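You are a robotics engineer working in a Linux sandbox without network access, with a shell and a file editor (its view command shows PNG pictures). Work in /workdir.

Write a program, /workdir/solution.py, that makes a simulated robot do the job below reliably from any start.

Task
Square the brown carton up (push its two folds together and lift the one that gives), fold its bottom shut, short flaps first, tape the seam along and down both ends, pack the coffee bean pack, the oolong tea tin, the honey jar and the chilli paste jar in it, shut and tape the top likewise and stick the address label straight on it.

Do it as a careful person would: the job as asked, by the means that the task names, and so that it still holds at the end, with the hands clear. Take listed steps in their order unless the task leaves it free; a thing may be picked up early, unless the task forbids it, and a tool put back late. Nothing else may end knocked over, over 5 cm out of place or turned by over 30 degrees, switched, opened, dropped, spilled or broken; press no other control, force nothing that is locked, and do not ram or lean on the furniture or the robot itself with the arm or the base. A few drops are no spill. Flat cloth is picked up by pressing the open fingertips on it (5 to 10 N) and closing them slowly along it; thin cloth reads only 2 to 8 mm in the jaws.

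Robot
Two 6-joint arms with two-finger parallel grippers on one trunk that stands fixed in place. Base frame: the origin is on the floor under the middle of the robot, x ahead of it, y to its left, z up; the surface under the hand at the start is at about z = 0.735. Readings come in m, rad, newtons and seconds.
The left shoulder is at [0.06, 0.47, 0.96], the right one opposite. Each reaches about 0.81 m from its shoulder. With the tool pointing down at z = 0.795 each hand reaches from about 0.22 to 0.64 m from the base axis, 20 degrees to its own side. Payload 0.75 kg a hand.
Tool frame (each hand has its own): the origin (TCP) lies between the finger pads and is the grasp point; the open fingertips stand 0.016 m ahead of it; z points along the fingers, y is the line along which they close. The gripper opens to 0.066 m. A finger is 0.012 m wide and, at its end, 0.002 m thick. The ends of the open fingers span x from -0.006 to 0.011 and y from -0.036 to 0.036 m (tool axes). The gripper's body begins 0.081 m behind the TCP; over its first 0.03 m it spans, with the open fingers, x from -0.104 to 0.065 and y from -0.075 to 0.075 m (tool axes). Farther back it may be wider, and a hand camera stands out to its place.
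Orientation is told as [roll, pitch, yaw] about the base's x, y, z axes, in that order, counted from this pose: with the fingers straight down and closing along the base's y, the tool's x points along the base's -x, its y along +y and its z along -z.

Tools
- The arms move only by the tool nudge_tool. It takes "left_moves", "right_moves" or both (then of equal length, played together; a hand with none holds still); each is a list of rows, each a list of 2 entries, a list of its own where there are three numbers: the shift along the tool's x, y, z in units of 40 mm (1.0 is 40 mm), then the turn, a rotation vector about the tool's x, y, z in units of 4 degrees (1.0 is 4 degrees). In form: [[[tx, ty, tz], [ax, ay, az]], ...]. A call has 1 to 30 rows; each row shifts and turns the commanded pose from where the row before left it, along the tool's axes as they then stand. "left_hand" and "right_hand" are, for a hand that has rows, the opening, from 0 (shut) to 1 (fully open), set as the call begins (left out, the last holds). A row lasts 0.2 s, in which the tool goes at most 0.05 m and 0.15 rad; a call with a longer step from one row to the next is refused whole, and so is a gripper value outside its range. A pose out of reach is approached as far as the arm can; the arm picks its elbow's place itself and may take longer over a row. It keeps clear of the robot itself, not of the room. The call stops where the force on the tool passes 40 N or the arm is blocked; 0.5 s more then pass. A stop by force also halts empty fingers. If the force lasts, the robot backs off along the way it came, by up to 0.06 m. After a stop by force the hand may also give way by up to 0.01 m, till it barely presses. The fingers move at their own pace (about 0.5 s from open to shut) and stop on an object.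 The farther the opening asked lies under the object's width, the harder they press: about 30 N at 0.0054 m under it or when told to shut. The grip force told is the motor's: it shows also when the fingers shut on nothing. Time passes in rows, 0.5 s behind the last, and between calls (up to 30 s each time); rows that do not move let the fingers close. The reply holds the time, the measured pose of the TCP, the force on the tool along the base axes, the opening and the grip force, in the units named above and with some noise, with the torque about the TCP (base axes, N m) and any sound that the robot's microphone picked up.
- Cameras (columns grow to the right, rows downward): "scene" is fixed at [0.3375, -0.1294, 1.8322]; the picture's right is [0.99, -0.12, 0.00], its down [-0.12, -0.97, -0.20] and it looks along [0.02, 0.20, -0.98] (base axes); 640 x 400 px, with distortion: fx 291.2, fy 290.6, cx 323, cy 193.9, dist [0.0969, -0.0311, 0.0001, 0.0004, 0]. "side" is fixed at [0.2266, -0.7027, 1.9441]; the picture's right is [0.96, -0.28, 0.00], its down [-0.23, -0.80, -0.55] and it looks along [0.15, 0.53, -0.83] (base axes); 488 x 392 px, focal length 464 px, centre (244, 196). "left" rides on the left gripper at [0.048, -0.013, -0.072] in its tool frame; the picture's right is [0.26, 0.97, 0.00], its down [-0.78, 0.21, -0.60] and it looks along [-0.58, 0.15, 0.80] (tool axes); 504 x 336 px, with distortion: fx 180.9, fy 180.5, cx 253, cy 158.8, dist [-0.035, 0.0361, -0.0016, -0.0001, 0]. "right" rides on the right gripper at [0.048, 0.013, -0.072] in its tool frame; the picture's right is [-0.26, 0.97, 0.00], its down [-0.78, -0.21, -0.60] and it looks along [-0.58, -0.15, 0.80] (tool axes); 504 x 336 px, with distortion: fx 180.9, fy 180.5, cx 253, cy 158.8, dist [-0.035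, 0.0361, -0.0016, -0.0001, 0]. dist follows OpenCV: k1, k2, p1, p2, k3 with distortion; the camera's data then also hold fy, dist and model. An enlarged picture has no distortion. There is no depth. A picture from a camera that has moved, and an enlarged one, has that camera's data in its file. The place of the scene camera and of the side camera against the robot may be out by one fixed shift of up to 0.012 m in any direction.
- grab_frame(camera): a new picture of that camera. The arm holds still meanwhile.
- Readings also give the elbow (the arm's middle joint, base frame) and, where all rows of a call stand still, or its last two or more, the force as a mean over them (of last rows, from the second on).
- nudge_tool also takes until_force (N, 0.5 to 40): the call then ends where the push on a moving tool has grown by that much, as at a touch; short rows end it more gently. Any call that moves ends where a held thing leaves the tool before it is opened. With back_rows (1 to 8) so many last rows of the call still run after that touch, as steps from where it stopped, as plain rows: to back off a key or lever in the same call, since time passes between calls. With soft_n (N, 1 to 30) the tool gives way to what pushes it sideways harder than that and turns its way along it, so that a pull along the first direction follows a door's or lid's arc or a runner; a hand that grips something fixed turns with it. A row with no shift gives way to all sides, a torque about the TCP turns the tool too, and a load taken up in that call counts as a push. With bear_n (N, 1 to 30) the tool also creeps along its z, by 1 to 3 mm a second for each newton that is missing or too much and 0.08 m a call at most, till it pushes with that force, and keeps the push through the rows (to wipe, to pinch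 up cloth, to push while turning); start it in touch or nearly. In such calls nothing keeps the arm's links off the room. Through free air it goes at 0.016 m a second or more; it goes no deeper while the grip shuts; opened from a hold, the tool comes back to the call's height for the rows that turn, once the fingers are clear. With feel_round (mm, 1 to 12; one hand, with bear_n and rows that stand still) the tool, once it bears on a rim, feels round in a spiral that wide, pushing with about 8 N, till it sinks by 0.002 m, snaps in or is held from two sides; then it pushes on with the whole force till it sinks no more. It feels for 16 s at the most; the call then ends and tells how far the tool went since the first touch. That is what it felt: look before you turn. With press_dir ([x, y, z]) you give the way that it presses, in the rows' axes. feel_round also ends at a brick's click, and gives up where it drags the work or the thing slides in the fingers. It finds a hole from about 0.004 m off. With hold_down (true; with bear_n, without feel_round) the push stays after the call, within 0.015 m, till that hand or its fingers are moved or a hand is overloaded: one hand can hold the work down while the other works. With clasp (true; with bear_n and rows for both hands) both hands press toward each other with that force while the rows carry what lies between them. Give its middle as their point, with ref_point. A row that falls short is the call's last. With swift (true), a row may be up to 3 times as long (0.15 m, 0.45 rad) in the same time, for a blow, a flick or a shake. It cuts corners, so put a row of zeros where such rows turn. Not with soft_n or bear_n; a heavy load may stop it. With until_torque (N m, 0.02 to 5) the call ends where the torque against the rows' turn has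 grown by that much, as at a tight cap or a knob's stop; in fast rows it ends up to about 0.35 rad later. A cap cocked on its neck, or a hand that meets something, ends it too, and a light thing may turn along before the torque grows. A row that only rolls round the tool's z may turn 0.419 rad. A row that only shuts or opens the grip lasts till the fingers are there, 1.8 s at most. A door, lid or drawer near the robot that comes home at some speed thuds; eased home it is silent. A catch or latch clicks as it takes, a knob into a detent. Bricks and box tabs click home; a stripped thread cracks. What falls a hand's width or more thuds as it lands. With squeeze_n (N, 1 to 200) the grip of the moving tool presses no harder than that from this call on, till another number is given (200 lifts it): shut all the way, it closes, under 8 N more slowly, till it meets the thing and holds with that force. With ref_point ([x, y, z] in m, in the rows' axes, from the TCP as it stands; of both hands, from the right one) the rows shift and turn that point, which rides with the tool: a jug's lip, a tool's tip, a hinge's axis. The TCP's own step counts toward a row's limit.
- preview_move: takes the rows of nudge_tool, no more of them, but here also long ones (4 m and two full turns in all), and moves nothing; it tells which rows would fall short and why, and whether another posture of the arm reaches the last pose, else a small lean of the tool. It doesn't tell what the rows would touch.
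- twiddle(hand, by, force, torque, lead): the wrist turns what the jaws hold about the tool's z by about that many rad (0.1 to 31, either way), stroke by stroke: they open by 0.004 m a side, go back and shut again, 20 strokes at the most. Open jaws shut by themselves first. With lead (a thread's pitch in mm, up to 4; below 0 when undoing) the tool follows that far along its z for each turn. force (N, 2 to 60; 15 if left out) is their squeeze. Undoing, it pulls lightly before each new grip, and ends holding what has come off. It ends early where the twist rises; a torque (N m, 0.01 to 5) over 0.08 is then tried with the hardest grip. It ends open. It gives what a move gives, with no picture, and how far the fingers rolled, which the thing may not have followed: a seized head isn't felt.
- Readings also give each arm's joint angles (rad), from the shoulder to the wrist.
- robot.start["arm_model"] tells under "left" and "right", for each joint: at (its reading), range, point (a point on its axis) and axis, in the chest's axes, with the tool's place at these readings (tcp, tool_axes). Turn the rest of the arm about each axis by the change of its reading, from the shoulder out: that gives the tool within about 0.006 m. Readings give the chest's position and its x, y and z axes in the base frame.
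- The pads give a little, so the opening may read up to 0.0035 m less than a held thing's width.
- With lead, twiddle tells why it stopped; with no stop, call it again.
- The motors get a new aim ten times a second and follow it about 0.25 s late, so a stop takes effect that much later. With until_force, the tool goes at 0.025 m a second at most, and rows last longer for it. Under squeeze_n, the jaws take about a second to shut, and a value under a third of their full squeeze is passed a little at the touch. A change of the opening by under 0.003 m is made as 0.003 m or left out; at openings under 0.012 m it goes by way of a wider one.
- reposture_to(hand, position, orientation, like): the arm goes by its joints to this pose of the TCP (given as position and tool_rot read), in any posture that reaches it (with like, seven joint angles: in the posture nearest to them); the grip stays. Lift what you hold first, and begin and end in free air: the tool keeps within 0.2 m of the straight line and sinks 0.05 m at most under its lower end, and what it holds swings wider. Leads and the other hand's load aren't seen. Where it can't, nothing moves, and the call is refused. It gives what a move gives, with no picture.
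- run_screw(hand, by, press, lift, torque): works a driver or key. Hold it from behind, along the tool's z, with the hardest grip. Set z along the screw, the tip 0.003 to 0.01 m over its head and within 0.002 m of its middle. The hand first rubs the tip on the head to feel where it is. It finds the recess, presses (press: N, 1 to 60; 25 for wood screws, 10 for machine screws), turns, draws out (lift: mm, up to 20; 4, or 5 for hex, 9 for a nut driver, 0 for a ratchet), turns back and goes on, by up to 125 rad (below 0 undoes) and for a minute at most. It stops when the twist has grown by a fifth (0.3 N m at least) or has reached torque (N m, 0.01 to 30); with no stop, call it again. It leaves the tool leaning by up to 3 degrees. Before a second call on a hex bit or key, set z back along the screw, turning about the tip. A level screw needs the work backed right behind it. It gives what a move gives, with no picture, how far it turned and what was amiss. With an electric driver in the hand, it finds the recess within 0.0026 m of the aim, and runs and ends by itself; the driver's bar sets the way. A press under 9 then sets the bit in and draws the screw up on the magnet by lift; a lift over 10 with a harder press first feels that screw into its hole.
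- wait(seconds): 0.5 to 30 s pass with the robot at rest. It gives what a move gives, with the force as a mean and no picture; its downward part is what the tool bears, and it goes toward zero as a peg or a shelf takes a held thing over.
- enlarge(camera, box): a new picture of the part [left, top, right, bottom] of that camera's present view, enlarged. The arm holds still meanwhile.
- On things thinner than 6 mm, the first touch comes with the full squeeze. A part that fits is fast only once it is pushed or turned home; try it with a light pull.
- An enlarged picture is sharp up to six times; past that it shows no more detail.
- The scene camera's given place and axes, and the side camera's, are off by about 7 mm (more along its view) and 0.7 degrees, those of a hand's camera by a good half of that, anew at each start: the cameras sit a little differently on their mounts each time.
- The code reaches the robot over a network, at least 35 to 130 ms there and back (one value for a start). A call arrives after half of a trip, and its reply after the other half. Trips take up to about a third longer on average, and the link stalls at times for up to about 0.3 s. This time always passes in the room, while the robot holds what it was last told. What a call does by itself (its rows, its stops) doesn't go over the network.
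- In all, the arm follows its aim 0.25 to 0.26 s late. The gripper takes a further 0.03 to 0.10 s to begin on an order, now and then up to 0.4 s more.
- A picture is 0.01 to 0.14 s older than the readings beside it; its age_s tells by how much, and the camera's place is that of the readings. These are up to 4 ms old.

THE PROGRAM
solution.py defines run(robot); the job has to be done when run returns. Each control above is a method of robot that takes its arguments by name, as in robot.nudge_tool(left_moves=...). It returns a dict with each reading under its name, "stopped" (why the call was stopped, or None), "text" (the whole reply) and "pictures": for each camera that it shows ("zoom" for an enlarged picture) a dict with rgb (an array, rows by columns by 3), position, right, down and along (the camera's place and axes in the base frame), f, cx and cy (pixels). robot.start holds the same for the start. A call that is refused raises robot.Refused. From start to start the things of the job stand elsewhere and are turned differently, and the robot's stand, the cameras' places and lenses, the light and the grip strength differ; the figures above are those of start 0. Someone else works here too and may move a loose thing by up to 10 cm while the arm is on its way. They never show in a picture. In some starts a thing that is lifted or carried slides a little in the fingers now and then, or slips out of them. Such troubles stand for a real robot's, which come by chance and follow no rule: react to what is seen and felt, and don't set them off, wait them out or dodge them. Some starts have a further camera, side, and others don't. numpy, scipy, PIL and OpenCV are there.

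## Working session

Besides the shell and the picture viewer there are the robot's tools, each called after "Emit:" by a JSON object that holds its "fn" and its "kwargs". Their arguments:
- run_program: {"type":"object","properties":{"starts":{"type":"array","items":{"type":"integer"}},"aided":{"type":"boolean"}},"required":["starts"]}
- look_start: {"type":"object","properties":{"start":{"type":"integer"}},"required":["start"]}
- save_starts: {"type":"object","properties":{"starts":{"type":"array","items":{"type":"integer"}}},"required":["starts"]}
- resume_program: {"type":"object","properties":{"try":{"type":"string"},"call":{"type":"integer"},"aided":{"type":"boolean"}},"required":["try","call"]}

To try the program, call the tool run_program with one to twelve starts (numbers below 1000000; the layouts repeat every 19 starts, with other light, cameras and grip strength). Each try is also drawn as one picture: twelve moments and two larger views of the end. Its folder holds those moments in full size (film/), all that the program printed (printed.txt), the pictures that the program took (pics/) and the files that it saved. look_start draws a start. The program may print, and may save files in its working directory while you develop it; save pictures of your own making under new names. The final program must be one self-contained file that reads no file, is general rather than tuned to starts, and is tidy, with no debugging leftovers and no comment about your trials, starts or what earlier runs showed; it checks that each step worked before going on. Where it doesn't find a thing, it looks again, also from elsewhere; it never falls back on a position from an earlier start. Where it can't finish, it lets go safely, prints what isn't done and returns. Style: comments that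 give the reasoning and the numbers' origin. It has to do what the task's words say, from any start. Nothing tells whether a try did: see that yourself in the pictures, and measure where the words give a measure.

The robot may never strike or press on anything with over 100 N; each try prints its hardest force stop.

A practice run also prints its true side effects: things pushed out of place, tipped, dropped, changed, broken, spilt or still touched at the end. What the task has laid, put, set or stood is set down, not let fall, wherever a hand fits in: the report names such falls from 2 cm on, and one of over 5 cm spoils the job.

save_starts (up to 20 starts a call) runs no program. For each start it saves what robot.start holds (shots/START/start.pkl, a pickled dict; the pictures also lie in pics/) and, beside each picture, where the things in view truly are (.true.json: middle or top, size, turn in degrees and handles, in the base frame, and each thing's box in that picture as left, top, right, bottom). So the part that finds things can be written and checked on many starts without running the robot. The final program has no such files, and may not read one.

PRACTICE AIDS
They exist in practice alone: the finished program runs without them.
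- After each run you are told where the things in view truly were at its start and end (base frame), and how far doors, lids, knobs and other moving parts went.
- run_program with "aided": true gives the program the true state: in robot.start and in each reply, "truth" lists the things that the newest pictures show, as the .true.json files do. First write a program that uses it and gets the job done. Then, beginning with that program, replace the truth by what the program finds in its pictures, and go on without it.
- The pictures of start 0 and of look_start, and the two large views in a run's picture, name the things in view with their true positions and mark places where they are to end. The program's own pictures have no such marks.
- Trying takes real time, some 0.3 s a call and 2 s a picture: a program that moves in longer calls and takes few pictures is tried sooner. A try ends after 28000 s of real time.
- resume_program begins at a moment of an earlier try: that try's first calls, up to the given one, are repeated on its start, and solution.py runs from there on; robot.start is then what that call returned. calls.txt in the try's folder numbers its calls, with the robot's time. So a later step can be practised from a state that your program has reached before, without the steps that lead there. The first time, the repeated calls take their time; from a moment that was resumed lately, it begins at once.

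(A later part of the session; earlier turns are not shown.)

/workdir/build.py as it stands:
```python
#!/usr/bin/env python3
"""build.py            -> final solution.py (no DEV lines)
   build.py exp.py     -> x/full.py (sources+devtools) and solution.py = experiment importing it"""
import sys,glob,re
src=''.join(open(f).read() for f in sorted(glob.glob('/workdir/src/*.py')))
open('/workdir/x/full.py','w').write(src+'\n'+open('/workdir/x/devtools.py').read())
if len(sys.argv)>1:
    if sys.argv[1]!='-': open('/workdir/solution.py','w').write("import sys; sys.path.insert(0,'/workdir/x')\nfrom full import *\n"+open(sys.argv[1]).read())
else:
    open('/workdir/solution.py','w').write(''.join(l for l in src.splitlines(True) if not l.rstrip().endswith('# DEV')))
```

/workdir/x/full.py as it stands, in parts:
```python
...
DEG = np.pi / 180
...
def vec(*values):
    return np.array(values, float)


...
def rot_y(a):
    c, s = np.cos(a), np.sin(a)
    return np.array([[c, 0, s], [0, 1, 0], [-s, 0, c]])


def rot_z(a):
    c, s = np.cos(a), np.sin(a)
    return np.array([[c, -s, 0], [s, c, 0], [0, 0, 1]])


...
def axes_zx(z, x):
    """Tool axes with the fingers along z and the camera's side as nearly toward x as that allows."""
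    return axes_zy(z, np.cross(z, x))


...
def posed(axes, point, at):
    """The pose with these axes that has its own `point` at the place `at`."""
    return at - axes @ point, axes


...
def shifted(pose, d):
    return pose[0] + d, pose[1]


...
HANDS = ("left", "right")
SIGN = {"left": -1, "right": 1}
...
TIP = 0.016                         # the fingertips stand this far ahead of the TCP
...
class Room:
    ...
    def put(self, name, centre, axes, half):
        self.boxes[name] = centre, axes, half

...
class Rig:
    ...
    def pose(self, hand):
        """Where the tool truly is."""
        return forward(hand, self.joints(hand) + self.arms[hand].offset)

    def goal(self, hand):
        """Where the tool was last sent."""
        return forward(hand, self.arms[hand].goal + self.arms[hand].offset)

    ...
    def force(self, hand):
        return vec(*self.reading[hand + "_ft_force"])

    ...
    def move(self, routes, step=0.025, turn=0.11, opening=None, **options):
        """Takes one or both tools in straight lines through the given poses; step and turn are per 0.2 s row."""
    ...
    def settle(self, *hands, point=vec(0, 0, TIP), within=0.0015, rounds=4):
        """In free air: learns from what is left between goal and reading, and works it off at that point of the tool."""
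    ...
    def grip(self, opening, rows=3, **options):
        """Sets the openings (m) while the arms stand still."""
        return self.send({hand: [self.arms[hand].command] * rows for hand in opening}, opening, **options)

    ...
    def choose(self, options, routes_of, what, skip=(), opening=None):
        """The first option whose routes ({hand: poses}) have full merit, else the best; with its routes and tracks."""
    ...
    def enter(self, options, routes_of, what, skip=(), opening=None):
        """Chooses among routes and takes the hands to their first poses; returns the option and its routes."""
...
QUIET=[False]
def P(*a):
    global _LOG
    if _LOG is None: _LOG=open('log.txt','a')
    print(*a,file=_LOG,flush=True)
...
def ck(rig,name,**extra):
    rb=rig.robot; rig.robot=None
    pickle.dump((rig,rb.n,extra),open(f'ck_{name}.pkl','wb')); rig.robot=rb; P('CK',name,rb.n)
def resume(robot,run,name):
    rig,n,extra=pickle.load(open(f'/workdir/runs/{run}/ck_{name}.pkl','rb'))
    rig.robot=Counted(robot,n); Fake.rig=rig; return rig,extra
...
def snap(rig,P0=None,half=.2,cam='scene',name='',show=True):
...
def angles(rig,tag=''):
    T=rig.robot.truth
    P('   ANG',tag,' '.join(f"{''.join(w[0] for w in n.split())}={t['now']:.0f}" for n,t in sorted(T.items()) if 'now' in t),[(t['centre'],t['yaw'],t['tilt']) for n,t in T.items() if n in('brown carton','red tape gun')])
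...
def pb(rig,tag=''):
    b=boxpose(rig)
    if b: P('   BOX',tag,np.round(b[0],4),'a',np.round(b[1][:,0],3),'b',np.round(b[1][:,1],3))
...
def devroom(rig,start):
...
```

Emit:
{"fn": "resume_program", "kwargs": {"try": "038_start7", "call": 84, "aided": true}}

```text
start 7: the program ran to its end; ended at 137 s after 15 calls; force stops 1, the hardest at 40 N; side effects: pc carton back bottom is still touched; pc carton front bottom is still touched; picture: runs/039_start7/film.png
truly, at the start (base frame, m): brown carton middle [0.361, 0.13, 0.737], turned -91.0 degrees; coffee bean pack middle [0.369, 0.528, 0.779], turned -28.0 degrees; brown carton inside top [0.316, 0.131, 0.813], turned -91.0 degrees; oolong tea tin middle [0.449, 0.486, 0.776], turned -28.0 degrees; honey jar middle [0.327, 0.449, 0.771], turned -28.0 degrees; chilli paste jar middle [0.406, 0.406, 0.765], turned -28.0 degrees; address label middle [0.394, -0.356, 0.81], turned -90.0 degrees; label feeder middle [0.42, -0.356, 0.772], turned -90.0 degrees; red tape gun middle [0.419, -0.195, 0.764], turned 4.0 degrees; flat produce tray middle [0.388, 0.467, 0.742], turned -28.0 degrees; brown carton left bottom flap middle [0.276, 0.166, 0.743], turned to 0.0 degrees (shut 90.0, open 0.0); brown carton left wall middle [0.361, 0.165, 0.743], turned to 2.0 degrees (shut 90.0, open 0.0); brown carton front bottom flap middle [0.272, 0.131, 0.737], turned to 0.0 degrees (shut 90.0, open 0.0)
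truly, at the end (base frame, m): brown carton middle [0.356, 0.027, 0.861], turned -93.0 degrees; coffee bean pack middle [0.369, 0.528, 0.779], turned -28.0 degrees; brown carton inside top [0.433, 0.023, 0.906], turned -93.0 degrees; oolong tea tin middle [0.449, 0.486, 0.776], turned -28.0 degrees; honey jar middle [0.327, 0.449, 0.771], turned -28.0 degrees; chilli paste jar middle [0.406, 0.406, 0.765], turned -28.0 degrees; address label middle [0.394, -0.356, 0.81], turned -90.0 degrees; brown carton front bottom flap middle [0.358, 0.027, 0.95], turned to 2.4 degrees (shut 90.0, open 0.0); brown carton back bottom flap middle [0.507, 0.019, 0.95], turned to 3.6 degrees (shut 90.0, open 0.0); brown carton left bottom flap middle [0.437, 0.105, 0.932], turned to 50.9 degrees (shut 90.0, open 0.0); brown carton right bottom flap middle [0.429, -0.058, 0.932], turned to 52.1 degrees (shut 90.0, open 0.0); brown carton back wall middle [0.509, 0.019, 0.861], turned to 90.3 degrees (shut 90.0, open 0.0); brown carton left wall middle [0.439, 0.135, 0.861], turned to 89.7 degrees (shut 90.0, open 0.0); brown carton right wall middle [0.427, -0.089, 0.861], turned to 89.7 degrees (shut 90.0, open 0.0); brown carton front top flap middle [0.356, 0.027, 0.773], turned to 0.3 degrees (shut 90.0, open 0.0); brown carton back top flap middle [0.512, 0.019, 0.773], turned to -3.8 degrees (shut 90.0, open 0.0)
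truly, parts that move: brown carton left bottom flap turns from 90 (shut) to 0 (open) degrees: 0 at the start, -0.1 to 95.7 on the way, 50.9 at the end; brown carton left wall turns from 90 (shut) to 0 (open) degrees: 2 at the start, 2 to 89.9 on the way, 89.7 at the end; brown carton front bottom flap turns from 90 (shut) to 0 (open) degrees: 0 at the start, 0 to 4.3 on the way, 2.4 at the end; brown carton right bottom flap turns from 90 (shut) to 0 (open) degrees: 0.4 at the start, 0.3 to 98 on the way, 52.1 at the end; brown carton right wall turns from 90 (shut) to 0 (open) degrees: 88.4 at the start, 87.3 to 89.9 on the way, 89.7 at the end; brown carton back bottom flap turns from 90 (shut) to 0 (open) degrees: 1.2 at the start, 0.4 to 4.3 on the way, 3.6 at the end; brown carton back wall turns from 90 (shut) to 0 (open) degrees: 91.6 at the start, 90.1 to 92.7 on the way, 90.3 at the end; brown carton right top flap turns from 90 (shut) to 0 (open) degrees: 0.2 at the start, 0.2 to 0.2 on the way, 0.2 at the end
```

```bash
cd /workdir && ./L 3 420
```

```text
/workdir/runs/039_start7
   CHOICE l 1.0 (-70, 45)
   CHOICE r 1.0 (75, 35)
   CHOICE fold 1.0 0
   ANG -15 bbf=1 btf=-1 bw=93 fbf=1 ftf=2 lbf=51 lw=87 rbf=52 rw=87 [([0.361, 0.044, 0.862], -89.0, 90)]
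       [ 0.6 -0.7  0.5] [-1.1 -8.9 26.6]
   ANG 5 bbf=4 btf=-10 bw=90 fbf=4 ftf=6 lbf=51 lw=90 rbf=52 rw=90 [([0.349, 0.041, 0.861], -89.0, 90)]
       [-9.2  5.1  1.1] [13.6  5.6 19.7]
   ANG 15 bbf=4 btf=-10 bw=90 fbf=4 ftf=4 lbf=51 lw=90 rbf=52 rw=90 [([0.349, 0.038, 0.861], -90.0, 90)]
       [-17.4   8.1   4.7] [22.1  6.1 21.2]
   ANG 30 bbf=4 btf=-9 bw=90 fbf=4 ftf=3 lbf=51 lw=90 rbf=52 rw=90 [([0.351, 0.031, 0.861], -92.0, 90)]
       [-27.4  12.5   8.9] [30.6  5.1 22.7]
   ANG s00_ bbf=4 btf=-9 bw=90 fbf=4 ftf=3 lbf=51 lw=90 rbf=52 rw=90 [([0.351, 0.031, 0.861], -92.0, 90)]
#99 t=136.7 l [0.396 0.054 0.967] e[-36 -16  17] r[-0.8  0.6 -3.7] F[-0.6  0.6  0.9] w0.0 19.4 q[ 0.85  0.2   1.78  0.7   0.56 -0.91]
#99 t=136.7 r [0.479 0.03  0.965] e[ 50 -25  33] r[ 2.3 -3.9 -5.4] F[2.5 1.6 2.2] w0.0 0.1 q[ 0.68  0.61  1.19  0.83  0.64 -1.18]
   !! ['stops so far: 1, the hardest at 40 N', 'stopped in row 3 (right hand): the force on the tool passed its limit at 40 N (the readings are from after the stop); the commanded pose is now the measured one']
   ANG 45 bbf=4 btf=-4 bw=90 fbf=2 ftf=0 lbf=51 lw=90 rbf=52 rw=90 [([0.356, 0.027, 0.861], -93.0, 90)]
       [-0.6  0.6  0.9] [2.5 1.6 2.2]
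```

```bash
cd /workdir
cat > e1.py <<'EOF'
import full
SIDES=(('left',-1),('right',1))
def run(robot):
    rig,ex=resume(robot,'038_start7','short'); QUIET[0]=True; devroom(rig,7)
    E=vec(.441,.043,.861); e1=-Y; O=E+Z*.046
    rig.move({h:shifted(rig.goal(h),Z*.06+Y*.04*-SIGN[h]) for h in HANDS})
    rig.room.put('carton',E,np.eye(3),vec(.08,.115,.127))
    W=.04
    def push(s,a,r,el,x=-.055,roll=0,k=1):
        "inner fingertip on the short flap"
        hinge=O+e1*s*.11; u=Z*np.cos(a*DEG)-e1*s*np.sin(a*DEG); n=Z*np.sin(a*DEG)+e1*s*np.cos(a*DEG)
        z=-s*e1*np.cos(el*DEG)-Z*np.sin(el*DEG); A=axes_zx(z,k*Z); sy=np.sign(A[0,1])
        return posed(rot_y(roll*DEG)@A,vec(0,sy*(W/2+.001),TIP),hinge+u*r+n*.008+X*x)
    K={}
    for h,s in SIDES:
        K[h]=rig.choose([1,-1],lambda k:{h:[push(s,*w,k=k) for w in((0,.06,40),(90,.04,40),(120,.03,50),(90,.04,40),(90,.04,40,-.04,30),(90,.04,40,-.025,55))]},h,skip=('carton','left','right'),opening=W)[0]
    def both(*w): return {h:[push(s,*k,k=K[h]) for k in w] for h,s in SIDES}
    rig.enter([0],lambda o:both((-25,.06,40),(90,.04,40),(120,.03,50),(90,.04,40),(90,.04,40,-.04,30),(90,.04,40,-.025,55)),'fold',skip=('carton',),opening=W); rig.settle(*HANDS)
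    def show(t): angles(rig,t); P('      ',rig.force('left'),rig.force('right'),[np.round((rig.pose(h)[0]-rig.goal(h)[0])*1000) for h in HANDS])
    rig.move(both((0,.055,40),(30,.05,40),(60,.045,40),(90,.04,40)),step=.008); show(90); snap(rig,E,cam='side')
    rig.move(both((105,.035,47)),step=.005); show(105);rig.move(both((120,.03,50)),step=.005); show(120)
    rig.move(both((90,.04,40),(45,.045,40)),step=.005); show('released')
    rig.move(both((70,.045,40),(92,.04,40)),step=.005); show(92); ck(rig,'straddle')
    for x,ro in((-.048,15),(-.04,30),(-.033,42),(-.025,55)):
        ok=rig.move(both((92,.04,40,x,ro)),step=.005,turn=.06); show((x,ro))
        if not ok: break
    snap(rig,E,cam='side'); pb(rig)
EOF
./build.py e1.py && ./dry 7 ; cat /tmp/dry/log.txt | grep CHOICE
```

```text
dry ok, rows 60
   CHOICE left 1.0 1
   CHOICE right 1.0 1
   CHOICE fold 1.0 0
```

Emit:
{"fn": "resume_program", "kwargs": {"try": "038_start7", "call": 84, "aided": true}}

```text
start 7: the program ran to its end; ended at 141 s after 17 calls; force stops 0; side effects: pc carton right bottom is still touched; pc carton front bottom is still touched; pc carton left bottom is still touched; picture: runs/040_start7/film.png
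truly, at the start (base frame, m): brown carton middle [0.361, 0.13, 0.737], turned -91.0 degrees; coffee bean pack middle [0.369, 0.528, 0.779], turned -28.0 degrees; brown carton inside top [0.316, 0.131, 0.813], turned -91.0 degrees; oolong tea tin middle [0.449, 0.486, 0.776], turned -28.0 degrees; honey jar middle [0.327, 0.449, 0.771], turned -28.0 degrees; chilli paste jar middle [0.406, 0.406, 0.765], turned -28.0 degrees; address label middle [0.394, -0.356, 0.81], turned -90.0 degrees; label feeder middle [0.42, -0.356, 0.772], turned -90.0 degrees; red tape gun middle [0.419, -0.195, 0.764], turned 4.0 degrees; flat produce tray middle [0.388, 0.467, 0.742], turned -28.0 degrees; brown carton left bottom flap middle [0.276, 0.166, 0.743], turned to 0.0 degrees (shut 90.0, open 0.0); brown carton left wall middle [0.361, 0.165, 0.743], turned to 2.0 degrees (shut 90.0, open 0.0); brown carton front bottom flap middle [0.272, 0.131, 0.737], turned to 0.0 degrees (shut 90.0, open 0.0)
truly, at the end (base frame, m): brown carton middle [0.396, 0.044, 0.861], turned -90.0 degrees; coffee bean pack middle [0.369, 0.528, 0.779], turned -28.0 degrees; brown carton inside top [0.472, 0.043, 0.906], turned -90.0 degrees; oolong tea tin middle [0.449, 0.486, 0.776], turned -28.0 degrees; honey jar middle [0.327, 0.449, 0.771], turned -28.0 degrees; chilli paste jar middle [0.406, 0.406, 0.765], turned -28.0 degrees; address label middle [0.394, -0.356, 0.81], turned -90.0 degrees; brown carton left bottom flap middle [0.472, 0.115, 0.911], turned to 85.5 degrees (shut 90.0, open 0.0); brown carton front bottom flap middle [0.408, 0.044, 0.948], turned to 19.2 degrees (shut 90.0, open 0.0); brown carton right bottom flap middle [0.473, -0.033, 0.913], turned to 82.5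 degrees (shut 90.0, open 0.0); brown carton right wall middle [0.472, -0.07, 0.861], turned to 88.5 degrees (shut 90.0, open 0.0); brown carton left wall middle [0.473, 0.153, 0.861], turned to 88.5 degrees (shut 90.0, open 0.0); brown carton back bottom flap middle [0.549, 0.039, 0.95], turned to 0.4 degrees (shut 90.0, open 0.0); brown carton right top flap middle [0.471, -0.07, 0.776], turned to 0.2 degrees (shut 90.0, open 0.0); brown carton left top flap middle [0.473, 0.153, 0.776], turned to 0.0 degrees (shut 90.0, open 0.0); brown carton back wall middle [0.549, 0.039, 0.861], turned to 91.5 degrees (shut 90.0, open 0.0)
truly, parts that move: brown carton left bottom flap turns from 90 (shut) to 0 (open) degrees: 0 at the start, 0 to 103.8 on the way, 85.5 at the end; brown carton left wall turns from 90 (shut) to 0 (open) degrees: 2 at the start, 2 to 88.6 on the way, 88.5 at the end; brown carton front bottom flap turns from 90 (shut) to 0 (open) degrees: 0 at the start, 0 to 19.2 on the way, 19.2 at the end; brown carton right bottom flap turns from 90 (shut) to 0 (open) degrees: 52.1 at the start, 52.1 to 103.2 on the way, 82.5 at the end; brown carton right wall turns from 90 (shut) to 0 (open) degrees: 87.4 at the start, 87.4 to 88.6 on the way, 88.5 at the end; brown carton back bottom flap turns from 90 (shut) to 0 (open) degrees: 0.4 at the start, 0.4 to 0.4 on the way, 0.4 at the end; brown carton back wall turns from 90 (shut) to 0 (open) degrees: 92.6 at the start, 91.5 to 92.6 on the way, 91.5 at the end; brown carton right top flap turns from 90 (shut) to 0 (open) degrees: 0.2 at the start, 0.2 to 0.2 on the way, 0.2 at the end
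```

```bash
cd /workdir && ./L 2 560
```

```text
/workdir/runs/040_start7
   CHOICE left 1.0 1
   CHOICE right 1.0 1
   CHOICE fold 1.0 0
   ANG 90 bbf=0 fbf=1 ftf=0 lbf=81 ltf=0 lw=88 rbf=82 rtf=0 rw=88 [([0.364, 0.044, 0.861], -89.0, 90)]
       [0.4 0.4 2.5] [ 1.1 -0.2  4.5] [array([ 1., -2.,  4.]), array([1., 1., 3.])]
   ANG s00_ bbf=0 fbf=1 ftf=0 lbf=81 ltf=0 lw=88 rbf=82 rtf=0 rw=88 [([0.364, 0.044, 0.861], -89.0, 90)]
   ANG 105 bbf=0 fbf=1 ftf=1 lbf=94 ltf=0 lw=87 rbf=92 rtf=0 rw=87 [([0.363, 0.044, 0.861], -89.0, 90)]
       [-1.8  2.2  3.5] [-2.5 -1.6  4.3] [array([ 1., -2.,  2.]), array([3., 2., 5.])]
   ANG 120 bbf=0 fbf=1 ftf=1 lbf=104 ltf=0 lw=87 rbf=103 rtf=0 rw=87 [([0.363, 0.044, 0.861], -89.0, 90)]
       [-1.6  1.5  3.9] [-2.1 -0.8  5.5] [array([ 1., -2.,  3.]), array([2., 3., 6.])]
   ANG released bbf=0 fbf=1 ftf=1 lbf=55 ltf=0 lw=87 rbf=55 rtf=0 rw=87 [([0.364, 0.043, 0.861], -89.0, 90)]
       [ 0.6  0.1 -2. ] [ 3.1  2.3 -1.8] [array([ 2.,  0., -1.]), array([-0., -2., -3.])]
   ANG 92 bbf=0 fbf=0 ftf=1 lbf=83 ltf=0 lw=87 rbf=84 rtf=0 rw=87 [([0.364, 0.043, 0.861], -89.0, 90)]
       [ 0.7 -2.2  3.1] [1.  0.8 4.4] [array([ 1., -1.,  3.]), array([0., 1., 3.])]
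CK straddle 96
   ANG (-0.048, 15) bbf=0 fbf=0 ftf=1 lbf=85 ltf=0 lw=87 rbf=84 rtf=0 rw=87 [([0.363, 0.043, 0.861], -89.0, 90)]
       [-2.8  1.8  1.6] [-2.1 -1.9  2.6] [array([2., 1., 2.]), array([ 2., -2.,  2.])]
   ANG (-0.04, 30) bbf=0 fbf=6 ftf=-0 lbf=86 ltf=0 lw=89 rbf=84 rtf=0 rw=89 [([0.371, 0.045, 0.861], -91.0, 90)]
       [-4.4  1.5  1.8] [-2.4 -1.8  3.2] [array([1., 0., 2.]), array([0., 0., 2.])]
   ANG (-0.033, 42) bbf=0 fbf=12 ftf=-0 lbf=86 ltf=0 lw=88 rbf=85 rtf=0 rw=88 [([0.382, 0.045, 0.861], -90.0, 90)]
       [-5.   1.9  2.2] [-4.8 -1.7  3.3] [array([ 1., -0.,  2.]), array([1., 1., 3.])]
   ANG (-0.025, 55) bbf=0 bw=92 fbf=19 lbf=86 ltf=0 lw=88 rbf=82 rtf=0 rw=88 [([0.395, 0.044, 0.861], -90.0, 90)]
       [-4.5  1.5  4.9] [-5.9 -3.7  4.5] [array([ 1., -1.,  4.]), array([ 1., -0.,  4.])]
   ANG s01_ bbf=0 bw=92 fbf=19 lbf=86 ltf=0 lw=88 rbf=82 rtf=0 rw=88 [([0.395, 0.044, 0.861], -90.0, 90)]
   BOX  [0.4723 0.0415 0.861 ] a [-0.012 -1.     0.   ] b [-0.002  0.    -1.   ]
```

View /workdir/v/m.png

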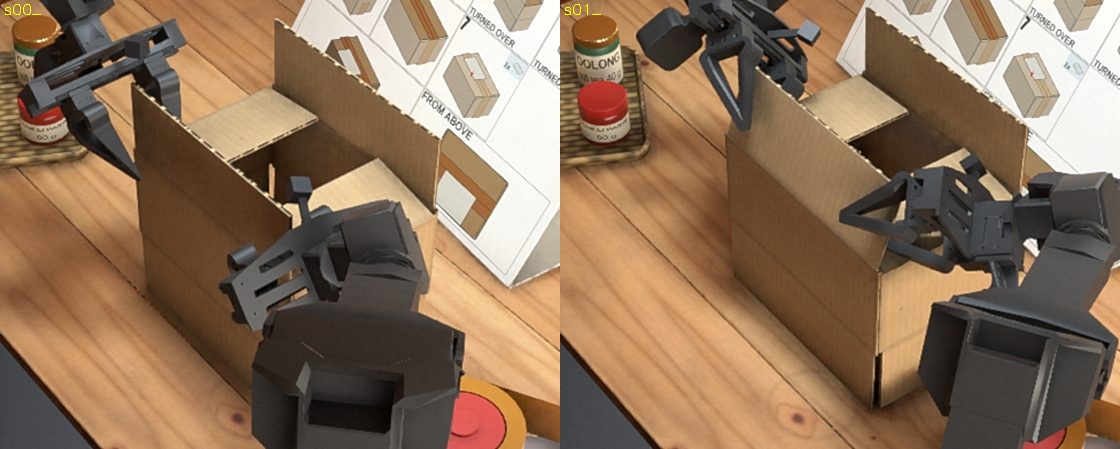

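```bash
cd /workdir
cat > e1.py <<'EOF'
import full
SIDES=(('left',-1),('right',1))
def run(robot):
    rig,ex=resume(robot,'038_start7','short'); QUIET[0]=True; devroom(rig,7)
    E=vec(.441,.043,.861); e1=-Y; O=E+Z*.046; L=E+Z*.051
    rig.move({h:shifted(rig.goal(h),Z*.06+Y*.04*-SIGN[h]) for h in HANDS})
    rig.room.put('carton',E,np.eye(3),vec(.08,.115,.127))
    W=.03
    def A(s,el): return axes_zx(-s*e1*np.cos(el*DEG)-Z*np.sin(el*DEG),Z)
    def push(s,a,r,el,x):
        hinge=O+e1*s*.11; u=Z*np.cos(a*DEG)-e1*s*np.sin(a*DEG); n=Z*np.sin(a*DEG)+e1*s*np.cos(a*DEG)
        return posed(A(s,el),vec(0,0,TIP),hinge+u*r+n*.006+X*x)
    def turn(p,a,sx=-1):
        H=L+X*sx*.075; R=rot_y(-sx*a*DEG); return H+R@(p[0]-H),R@p[1]
    XS={'left':.03,'right':-.0768}
    def both(*w): return {h:[push(s,*k,XS[h]) for k in w] for h,s in SIDES}
    def show(t): angles(rig,t); P('      ',rig.force('left'),rig.force('right'),[np.round((rig.pose(h)[0]-rig.goal(h)[0])*1000) for h in HANDS])
    rig.enter([0],lambda o:both((-25,.06,35),(90,.05,35)),'fold',skip=('carton',),opening=W); rig.grip({'left':0},rows=1); rig.settle(*HANDS)
    rig.move(both((0,.055,35),(30,.05,35),(60,.05,35),(84,.05,35)),step=.008); rig.move({'left':push(-1,95,.05,35,.03)}); rig.settle(*HANDS); show(85)
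    rig.grip({'right':0}); show('pinched'); p=rig.goal('right')
    for a in (15,30,45,60):
        ok=rig.move({'right':[turn(p,a-7),turn(p,a)]},step=.005,turn=.06); show(a)
        if not ok: return
    snap(rig,E,cam='side'); ck(rig,'near60')
    def lpush(sx,a,hand,r=.055,y=0,Ax=None,n0=.005):
        hinge=L+X*sx*.075+Y*y; u=Z*np.cos(a*DEG)-X*sx*np.sin(a*DEG); n=Z*np.sin(a*DEG)+X*sx*np.cos(a*DEG)
        return posed(Ax,vec(0,0,TIP),hinge+u*r+n*n0)
    AL=A(-1,65)
    rig.move({'left':[push(-1,85,.03,35,.03),shifted(push(-1,85,.0,45,.03),Z*.04),shifted(lpush(-1,40,'left',y=.05,Ax=AL),Z*.02+X*.03),lpush(-1,35,'left',y=.05,Ax=AL)]},step=.015); show('left over')
    rig.move({'left':lpush(-1,58,'left',y=.05,Ax=AL)},step=.005); show('left on')
    rig.grip({'right':.015}); q=turn(p,60); rig.move({'right':shifted(q,-Y*.07)},step=.012); show('right out')
    rig.move({'left':[lpush(-1,75,'left',y=.05,Ax=AL),lpush(-1,90,'left',r=.05,y=.05,Ax=AL,n0=-.001)]},step=.005); show('near shut'); snap(rig,E,cam='side'); ck(rig,'near')
    AR=axes_zx(rot_z(75*DEG)@X*np.cos(35*DEG)-Z*np.sin(35*DEG),Z)
    rig.enter([0],lambda o:{'right':[lpush(1,a,'right',r=r,y=-.07,Ax=AR) for a,r in((-15,.11),(-15,.06),(45,.055),(90,.05))]},'far',skip=('carton',),opening=0); rig.settle('right')
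    rig.move({'right':lpush(1,-15,'right',r=.06,y=-.07,Ax=AR)},step=.012); rig.settle('right')
    for a in(20,45,70,92):
        rig.move({'right':[lpush(1,a-12,'right',y=-.07,Ax=AR),lpush(1,a,'right',y=-.07,Ax=AR)]},step=.006); show(('far',a))
    snap(rig,E,cam='side'); pb(rig); ck(rig,'far')
EOF
./build.py e1.py && ./dry 7 ; cat /tmp/dry/log.txt | grep CHOICE
```

```text
dry ok, rows 112
   CHOICE fold 1.0 0
   CHOICE far 1.0 0
```

Emit:
{"fn": "resume_program", "kwargs": {"try": "038_start7", "call": 84, "aided": true}}

```text
start 7: the program ran to its end; ended at 170 s after 39 calls; force stops 0; side effects: pc carton front bottom is still touched; pc carton right bottom is still touched; picture: runs/041_start7/film.png
truly, at the start (base frame, m): brown carton middle [0.361, 0.13, 0.737], turned -91.0 degrees; coffee bean pack middle [0.369, 0.528, 0.779], turned -28.0 degrees; brown carton inside top [0.316, 0.131, 0.813], turned -91.0 degrees; oolong tea tin middle [0.449, 0.486, 0.776], turned -28.0 degrees; honey jar middle [0.327, 0.449, 0.771], turned -28.0 degrees; chilli paste jar middle [0.406, 0.406, 0.765], turned -28.0 degrees; address label middle [0.394, -0.356, 0.81], turned -90.0 degrees; label feeder middle [0.42, -0.356, 0.772], turned -90.0 degrees; red tape gun middle [0.419, -0.195, 0.764], turned 4.0 degrees; flat produce tray middle [0.388, 0.467, 0.742], turned -28.0 degrees; brown carton left bottom flap middle [0.276, 0.166, 0.743], turned to 0.0 degrees (shut 90.0, open 0.0); brown carton left wall middle [0.361, 0.165, 0.743], turned to 2.0 degrees (shut 90.0, open 0.0); brown carton front bottom flap middle [0.272, 0.131, 0.737], turned to 0.0 degrees (shut 90.0, open 0.0)
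truly, at the end (base frame, m): brown carton middle [0.479, 0.04, 0.861], turned -107.0 degrees; coffee bean pack middle [0.369, 0.528, 0.779], turned -28.0 degrees; brown carton inside top [0.553, 0.018, 0.906], turned -107.0 degrees; oolong tea tin middle [0.449, 0.486, 0.776], turned -28.0 degrees; honey jar middle [0.327, 0.449, 0.771], turned -28.0 degrees; chilli paste jar middle [0.406, 0.406, 0.765], turned -28.0 degrees; address label middle [0.394, -0.356, 0.81], turned -90.0 degrees; brown carton right bottom flap middle [0.53, -0.065, 0.928], turned to 59.6 degrees (shut 90.0, open 0.0); brown carton front bottom flap middle [0.477, 0.041, 0.95], turned to -3.3 degrees (shut 90.0, open 0.0); brown carton right wall middle [0.518, -0.095, 0.861], turned to 84.9 degrees (shut 90.0, open 0.0); brown carton left bottom flap middle [0.571, 0.089, 0.929], turned to 56.2 degrees (shut 90.0, open 0.0); brown carton right top flap middle [0.518, -0.095, 0.777], turned to 0.4 degrees (shut 90.0, open 0.0); brown carton front top flap middle [0.479, 0.04, 0.773], turned to 0.5 degrees (shut 90.0, open 0.0); brown carton back bottom flap middle [0.625, -0.017, 0.95], turned to -4.1 degrees (shut 90.0, open 0.0); brown carton back wall middle [0.622, -0.017, 0.861], turned to 95.1 degrees (shut 90.0, open 0.0); brown carton left wall middle [0.583, 0.119, 0.861], turned to 84.9 degrees (shut 90.0, open 0.0)
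truly, parts that move: brown carton left bottom flap turns from 90 (shut) to 0 (open) degrees: 0 at the start, 0 to 100.9 on the way, 56.2 at the end; brown carton left wall turns from 90 (shut) to 0 (open) degrees: 2 at the start, 2 to 92.4 on the way, 84.9 at the end; brown carton front bottom flap turns from 90 (shut) to 0 (open) degrees: 0 at the start, -13.1 to 43.7 on the way, -3.3 at the end; brown carton right bottom flap turns from 90 (shut) to 0 (open) degrees: 52.1 at the start, 52.1 to 89.9 on the way, 59.6 at the end; brown carton right wall turns from 90 (shut) to 0 (open) degrees: 87.4 at the start, 83 to 92.4 on the way, 84.9 at the end; brown carton back bottom flap turns from 90 (shut) to 0 (open) degrees: 0.4 at the start, -7.8 to 0.4 on the way, -4.1 at the end; brown carton back wall turns from 90 (shut) to 0 (open) degrees: 92.6 at the start, 87.6 to 97 on the way, 95.1 at the end; brown carton right top flap turns from 90 (shut) to 0 (open) degrees: 0.2 at the start, 0.2 to 0.4 on the way, 0.4 at the end
```

```bash
cd /workdir && C=150 ./L 3 420
```

```text
/workdir/runs/041_start7
   CHOICE fold 1.0 0
   ANG 85 bbf=-1 btf=2 bw=93 fbf=-2 lbf=95 ltf=0 lw=87 rbf=75 rw=87 [([0.365, 0.044, 0.861], -90.0, 90)]
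       [ 0.6 -0.9 -1.2] [0.3 1.9 5.2] [array([ 0.,  0., -1.]), array([-1.,  0.,  1.])]
   ANG pinched bbf=-1 btf=1 bw=93 fbf=0 lbf=93 ltf=0 lw=87 rbf=75 rw=87 [([0.353, 0.043, 0.861], -90.0, 89)]
       [ 0.9 -1.1 -0.2] [0.3 1.4 7.5] [array([1., 0., 1.]), array([ 0., -0.,  1.])]
   ANG 15 bbf=-1 btf=1 bw=93 fbf=11 lbf=93 ltf=0 lw=87 rbf=78 rw=87 [([0.354, 0.042, 0.861], -90.0, 90)]
       [ 0.4 -0.8 -1.8] [-2.6 -2.6  2.9] [array([1., 0., 2.]), array([ 1., -2.,  1.])]
   ANG 30 bbf=-1 bw=93 fbf=25 lbf=91 ltf=0 lw=87 rbf=82 rtf=0 rw=87 [([0.354, 0.041, 0.861], -90.0, 90)]
       [ 0.6 -0.2  0.2] [-3.6 -2.5  4.2] [array([1., 0., 3.]), array([ 1., -2.,  1.])]
   ANG 45 bbf=-1 bw=92 fbf=39 lbf=90 ltf=0 lw=88 rbf=84 rtf=0 rw=88 [([0.355, 0.041, 0.862], -90.0, 90)]
       [ 1.2 -1.6  0.7] [-4.1 -3.4  5.1] [array([2., 0., 3.]), array([ 2., -2.,  2.])]
   ANG 60 bbf=-1 bw=93 fbf=43 lbf=92 ltf=0 lw=87 rbf=84 rtf=0 rw=87 [([0.368, 0.037, 0.879], -92.0, 94)]
       [-0.9 -0.9  6.6] [ -2.  -11.   18.4] [array([ 3., -1., 18.]), array([ 15., -10.,  15.])]
   ANG s00_ bbf=-1 bw=93 fbf=43 lbf=92 ltf=0 lw=87 rbf=84 rtf=0 rw=87 [([0.368, 0.037, 0.879], -92.0, 94)]
CK near60 102
   ANG left over bbf=-1 bw=93 fbf=43 ftf=5 lbf=89 lw=87 rbf=86 rtf=0 rw=87 [([0.347, 0.046, 0.88], -84.0, 89)]
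       [12.6 14.5  6.3] [ -7.7 -15.9  12.5] [array([24., 23.,  9.]), array([ 1., -6.,  6.])]
   ANG left on bbf=-1 bw=92 fbf=44 lbf=88 ltf=0 lw=88 rbf=86 rtf=0 rw=88 [([0.344, 0.048, 0.878], -84.0, 89)]
       [2.8 6.3 2.1] [-3.4 -3.9  6.8] [array([12., 11.,  2.]), array([-2., -2.,  6.])]
   ANG right out bbf=-1 bw=88 fbf=33 lbf=81 ltf=0 lw=92 rbf=90 rtf=0 rw=92 [([0.331, -0.013, 0.879], -75.0, 90)]
       [-2.9  0.7  1.8] [2.4 5.3 1.6] [array([ 1., -2.,  1.]), array([-2.,  2.,  7.])]
   ANG near shut bbf=-1 bw=88 fbf=31 lbf=101 ltf=0 lw=92 rbf=88 rtf=0 rw=92 [([0.335, -0.015, 0.867], -76.0, 90)]
       [0.6 0.5 6.2] [1.7 5.  4.3] [array([-0., -1.,  4.]), array([-1.,  0.,  9.])]
   ANG s01_ bbf=-1 bw=88 fbf=31 lbf=101 ltf=0 lw=92 rbf=88 rtf=0 rw=92 [([0.335, -0.015, 0.867], -76.0, 90)]
CK near 108
   CHOICE far 1.0 0
   ANG ('far', 20) bbf=-7 bw=96 fbf=-6 ftf=1 lbf=56 lw=84 rbf=59 rtf=0 rw=84 [([0.507, 0.028, 0.887], -105.0, 94)]
       [-1.4  0.5  1.1] [ 4.1  2.7 -0.5] [array([-3., -1., -4.]), array([ 3., -4., -4.])]
   ANG ('far', 45) bbf=-7 bw=96 fbf=-6 ftf=1 lbf=56 lw=84 rbf=60 rtf=0 rw=84 [([0.491, 0.028, 0.88], -105.0, 92)]
       [0.3 0.2 0.2] [4.7 1.9 0.1] [array([-3., -1., -5.]), array([ 5., -4., -1.])]
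   ANG ('far', 70) bbf=-6 bw=96 fbf=-5 ftf=1 lbf=56 lw=84 rbf=60 rtf=0 rw=84 [([0.481, 0.032, 0.872], -107.0, 91)]
       [-0.9  0.7  0. ] [ 2.1 -0.4  5.1] [array([-3., -1., -5.]), array([ 5., -4.,  6.])]
   ANG ('far', 92) bbf=-4 bw=95 fbf=-3 ftf=0 lbf=56 lw=85 rbf=60 rtf=0 rw=85 [([0.479, 0.04, 0.861], -107.0, 90)]
       [-0.2  0.2  0.9] [ 0.1 -3.6 11. ] [array([-3., -1., -5.]), array([ 7., -3.,  7.])]
   ANG s02_ bbf=-4 bw=95 fbf=-3 ftf=0 lbf=56 lw=85 rbf=60 rtf=0 rw=85 [([0.479, 0.04, 0.861], -107.0, 90)]
   BOX  [0.551  0.0121 0.8614] a [-0.316 -0.949 -0.004] b [ 0.004  0.003 -1.   ]
CK far 123
```

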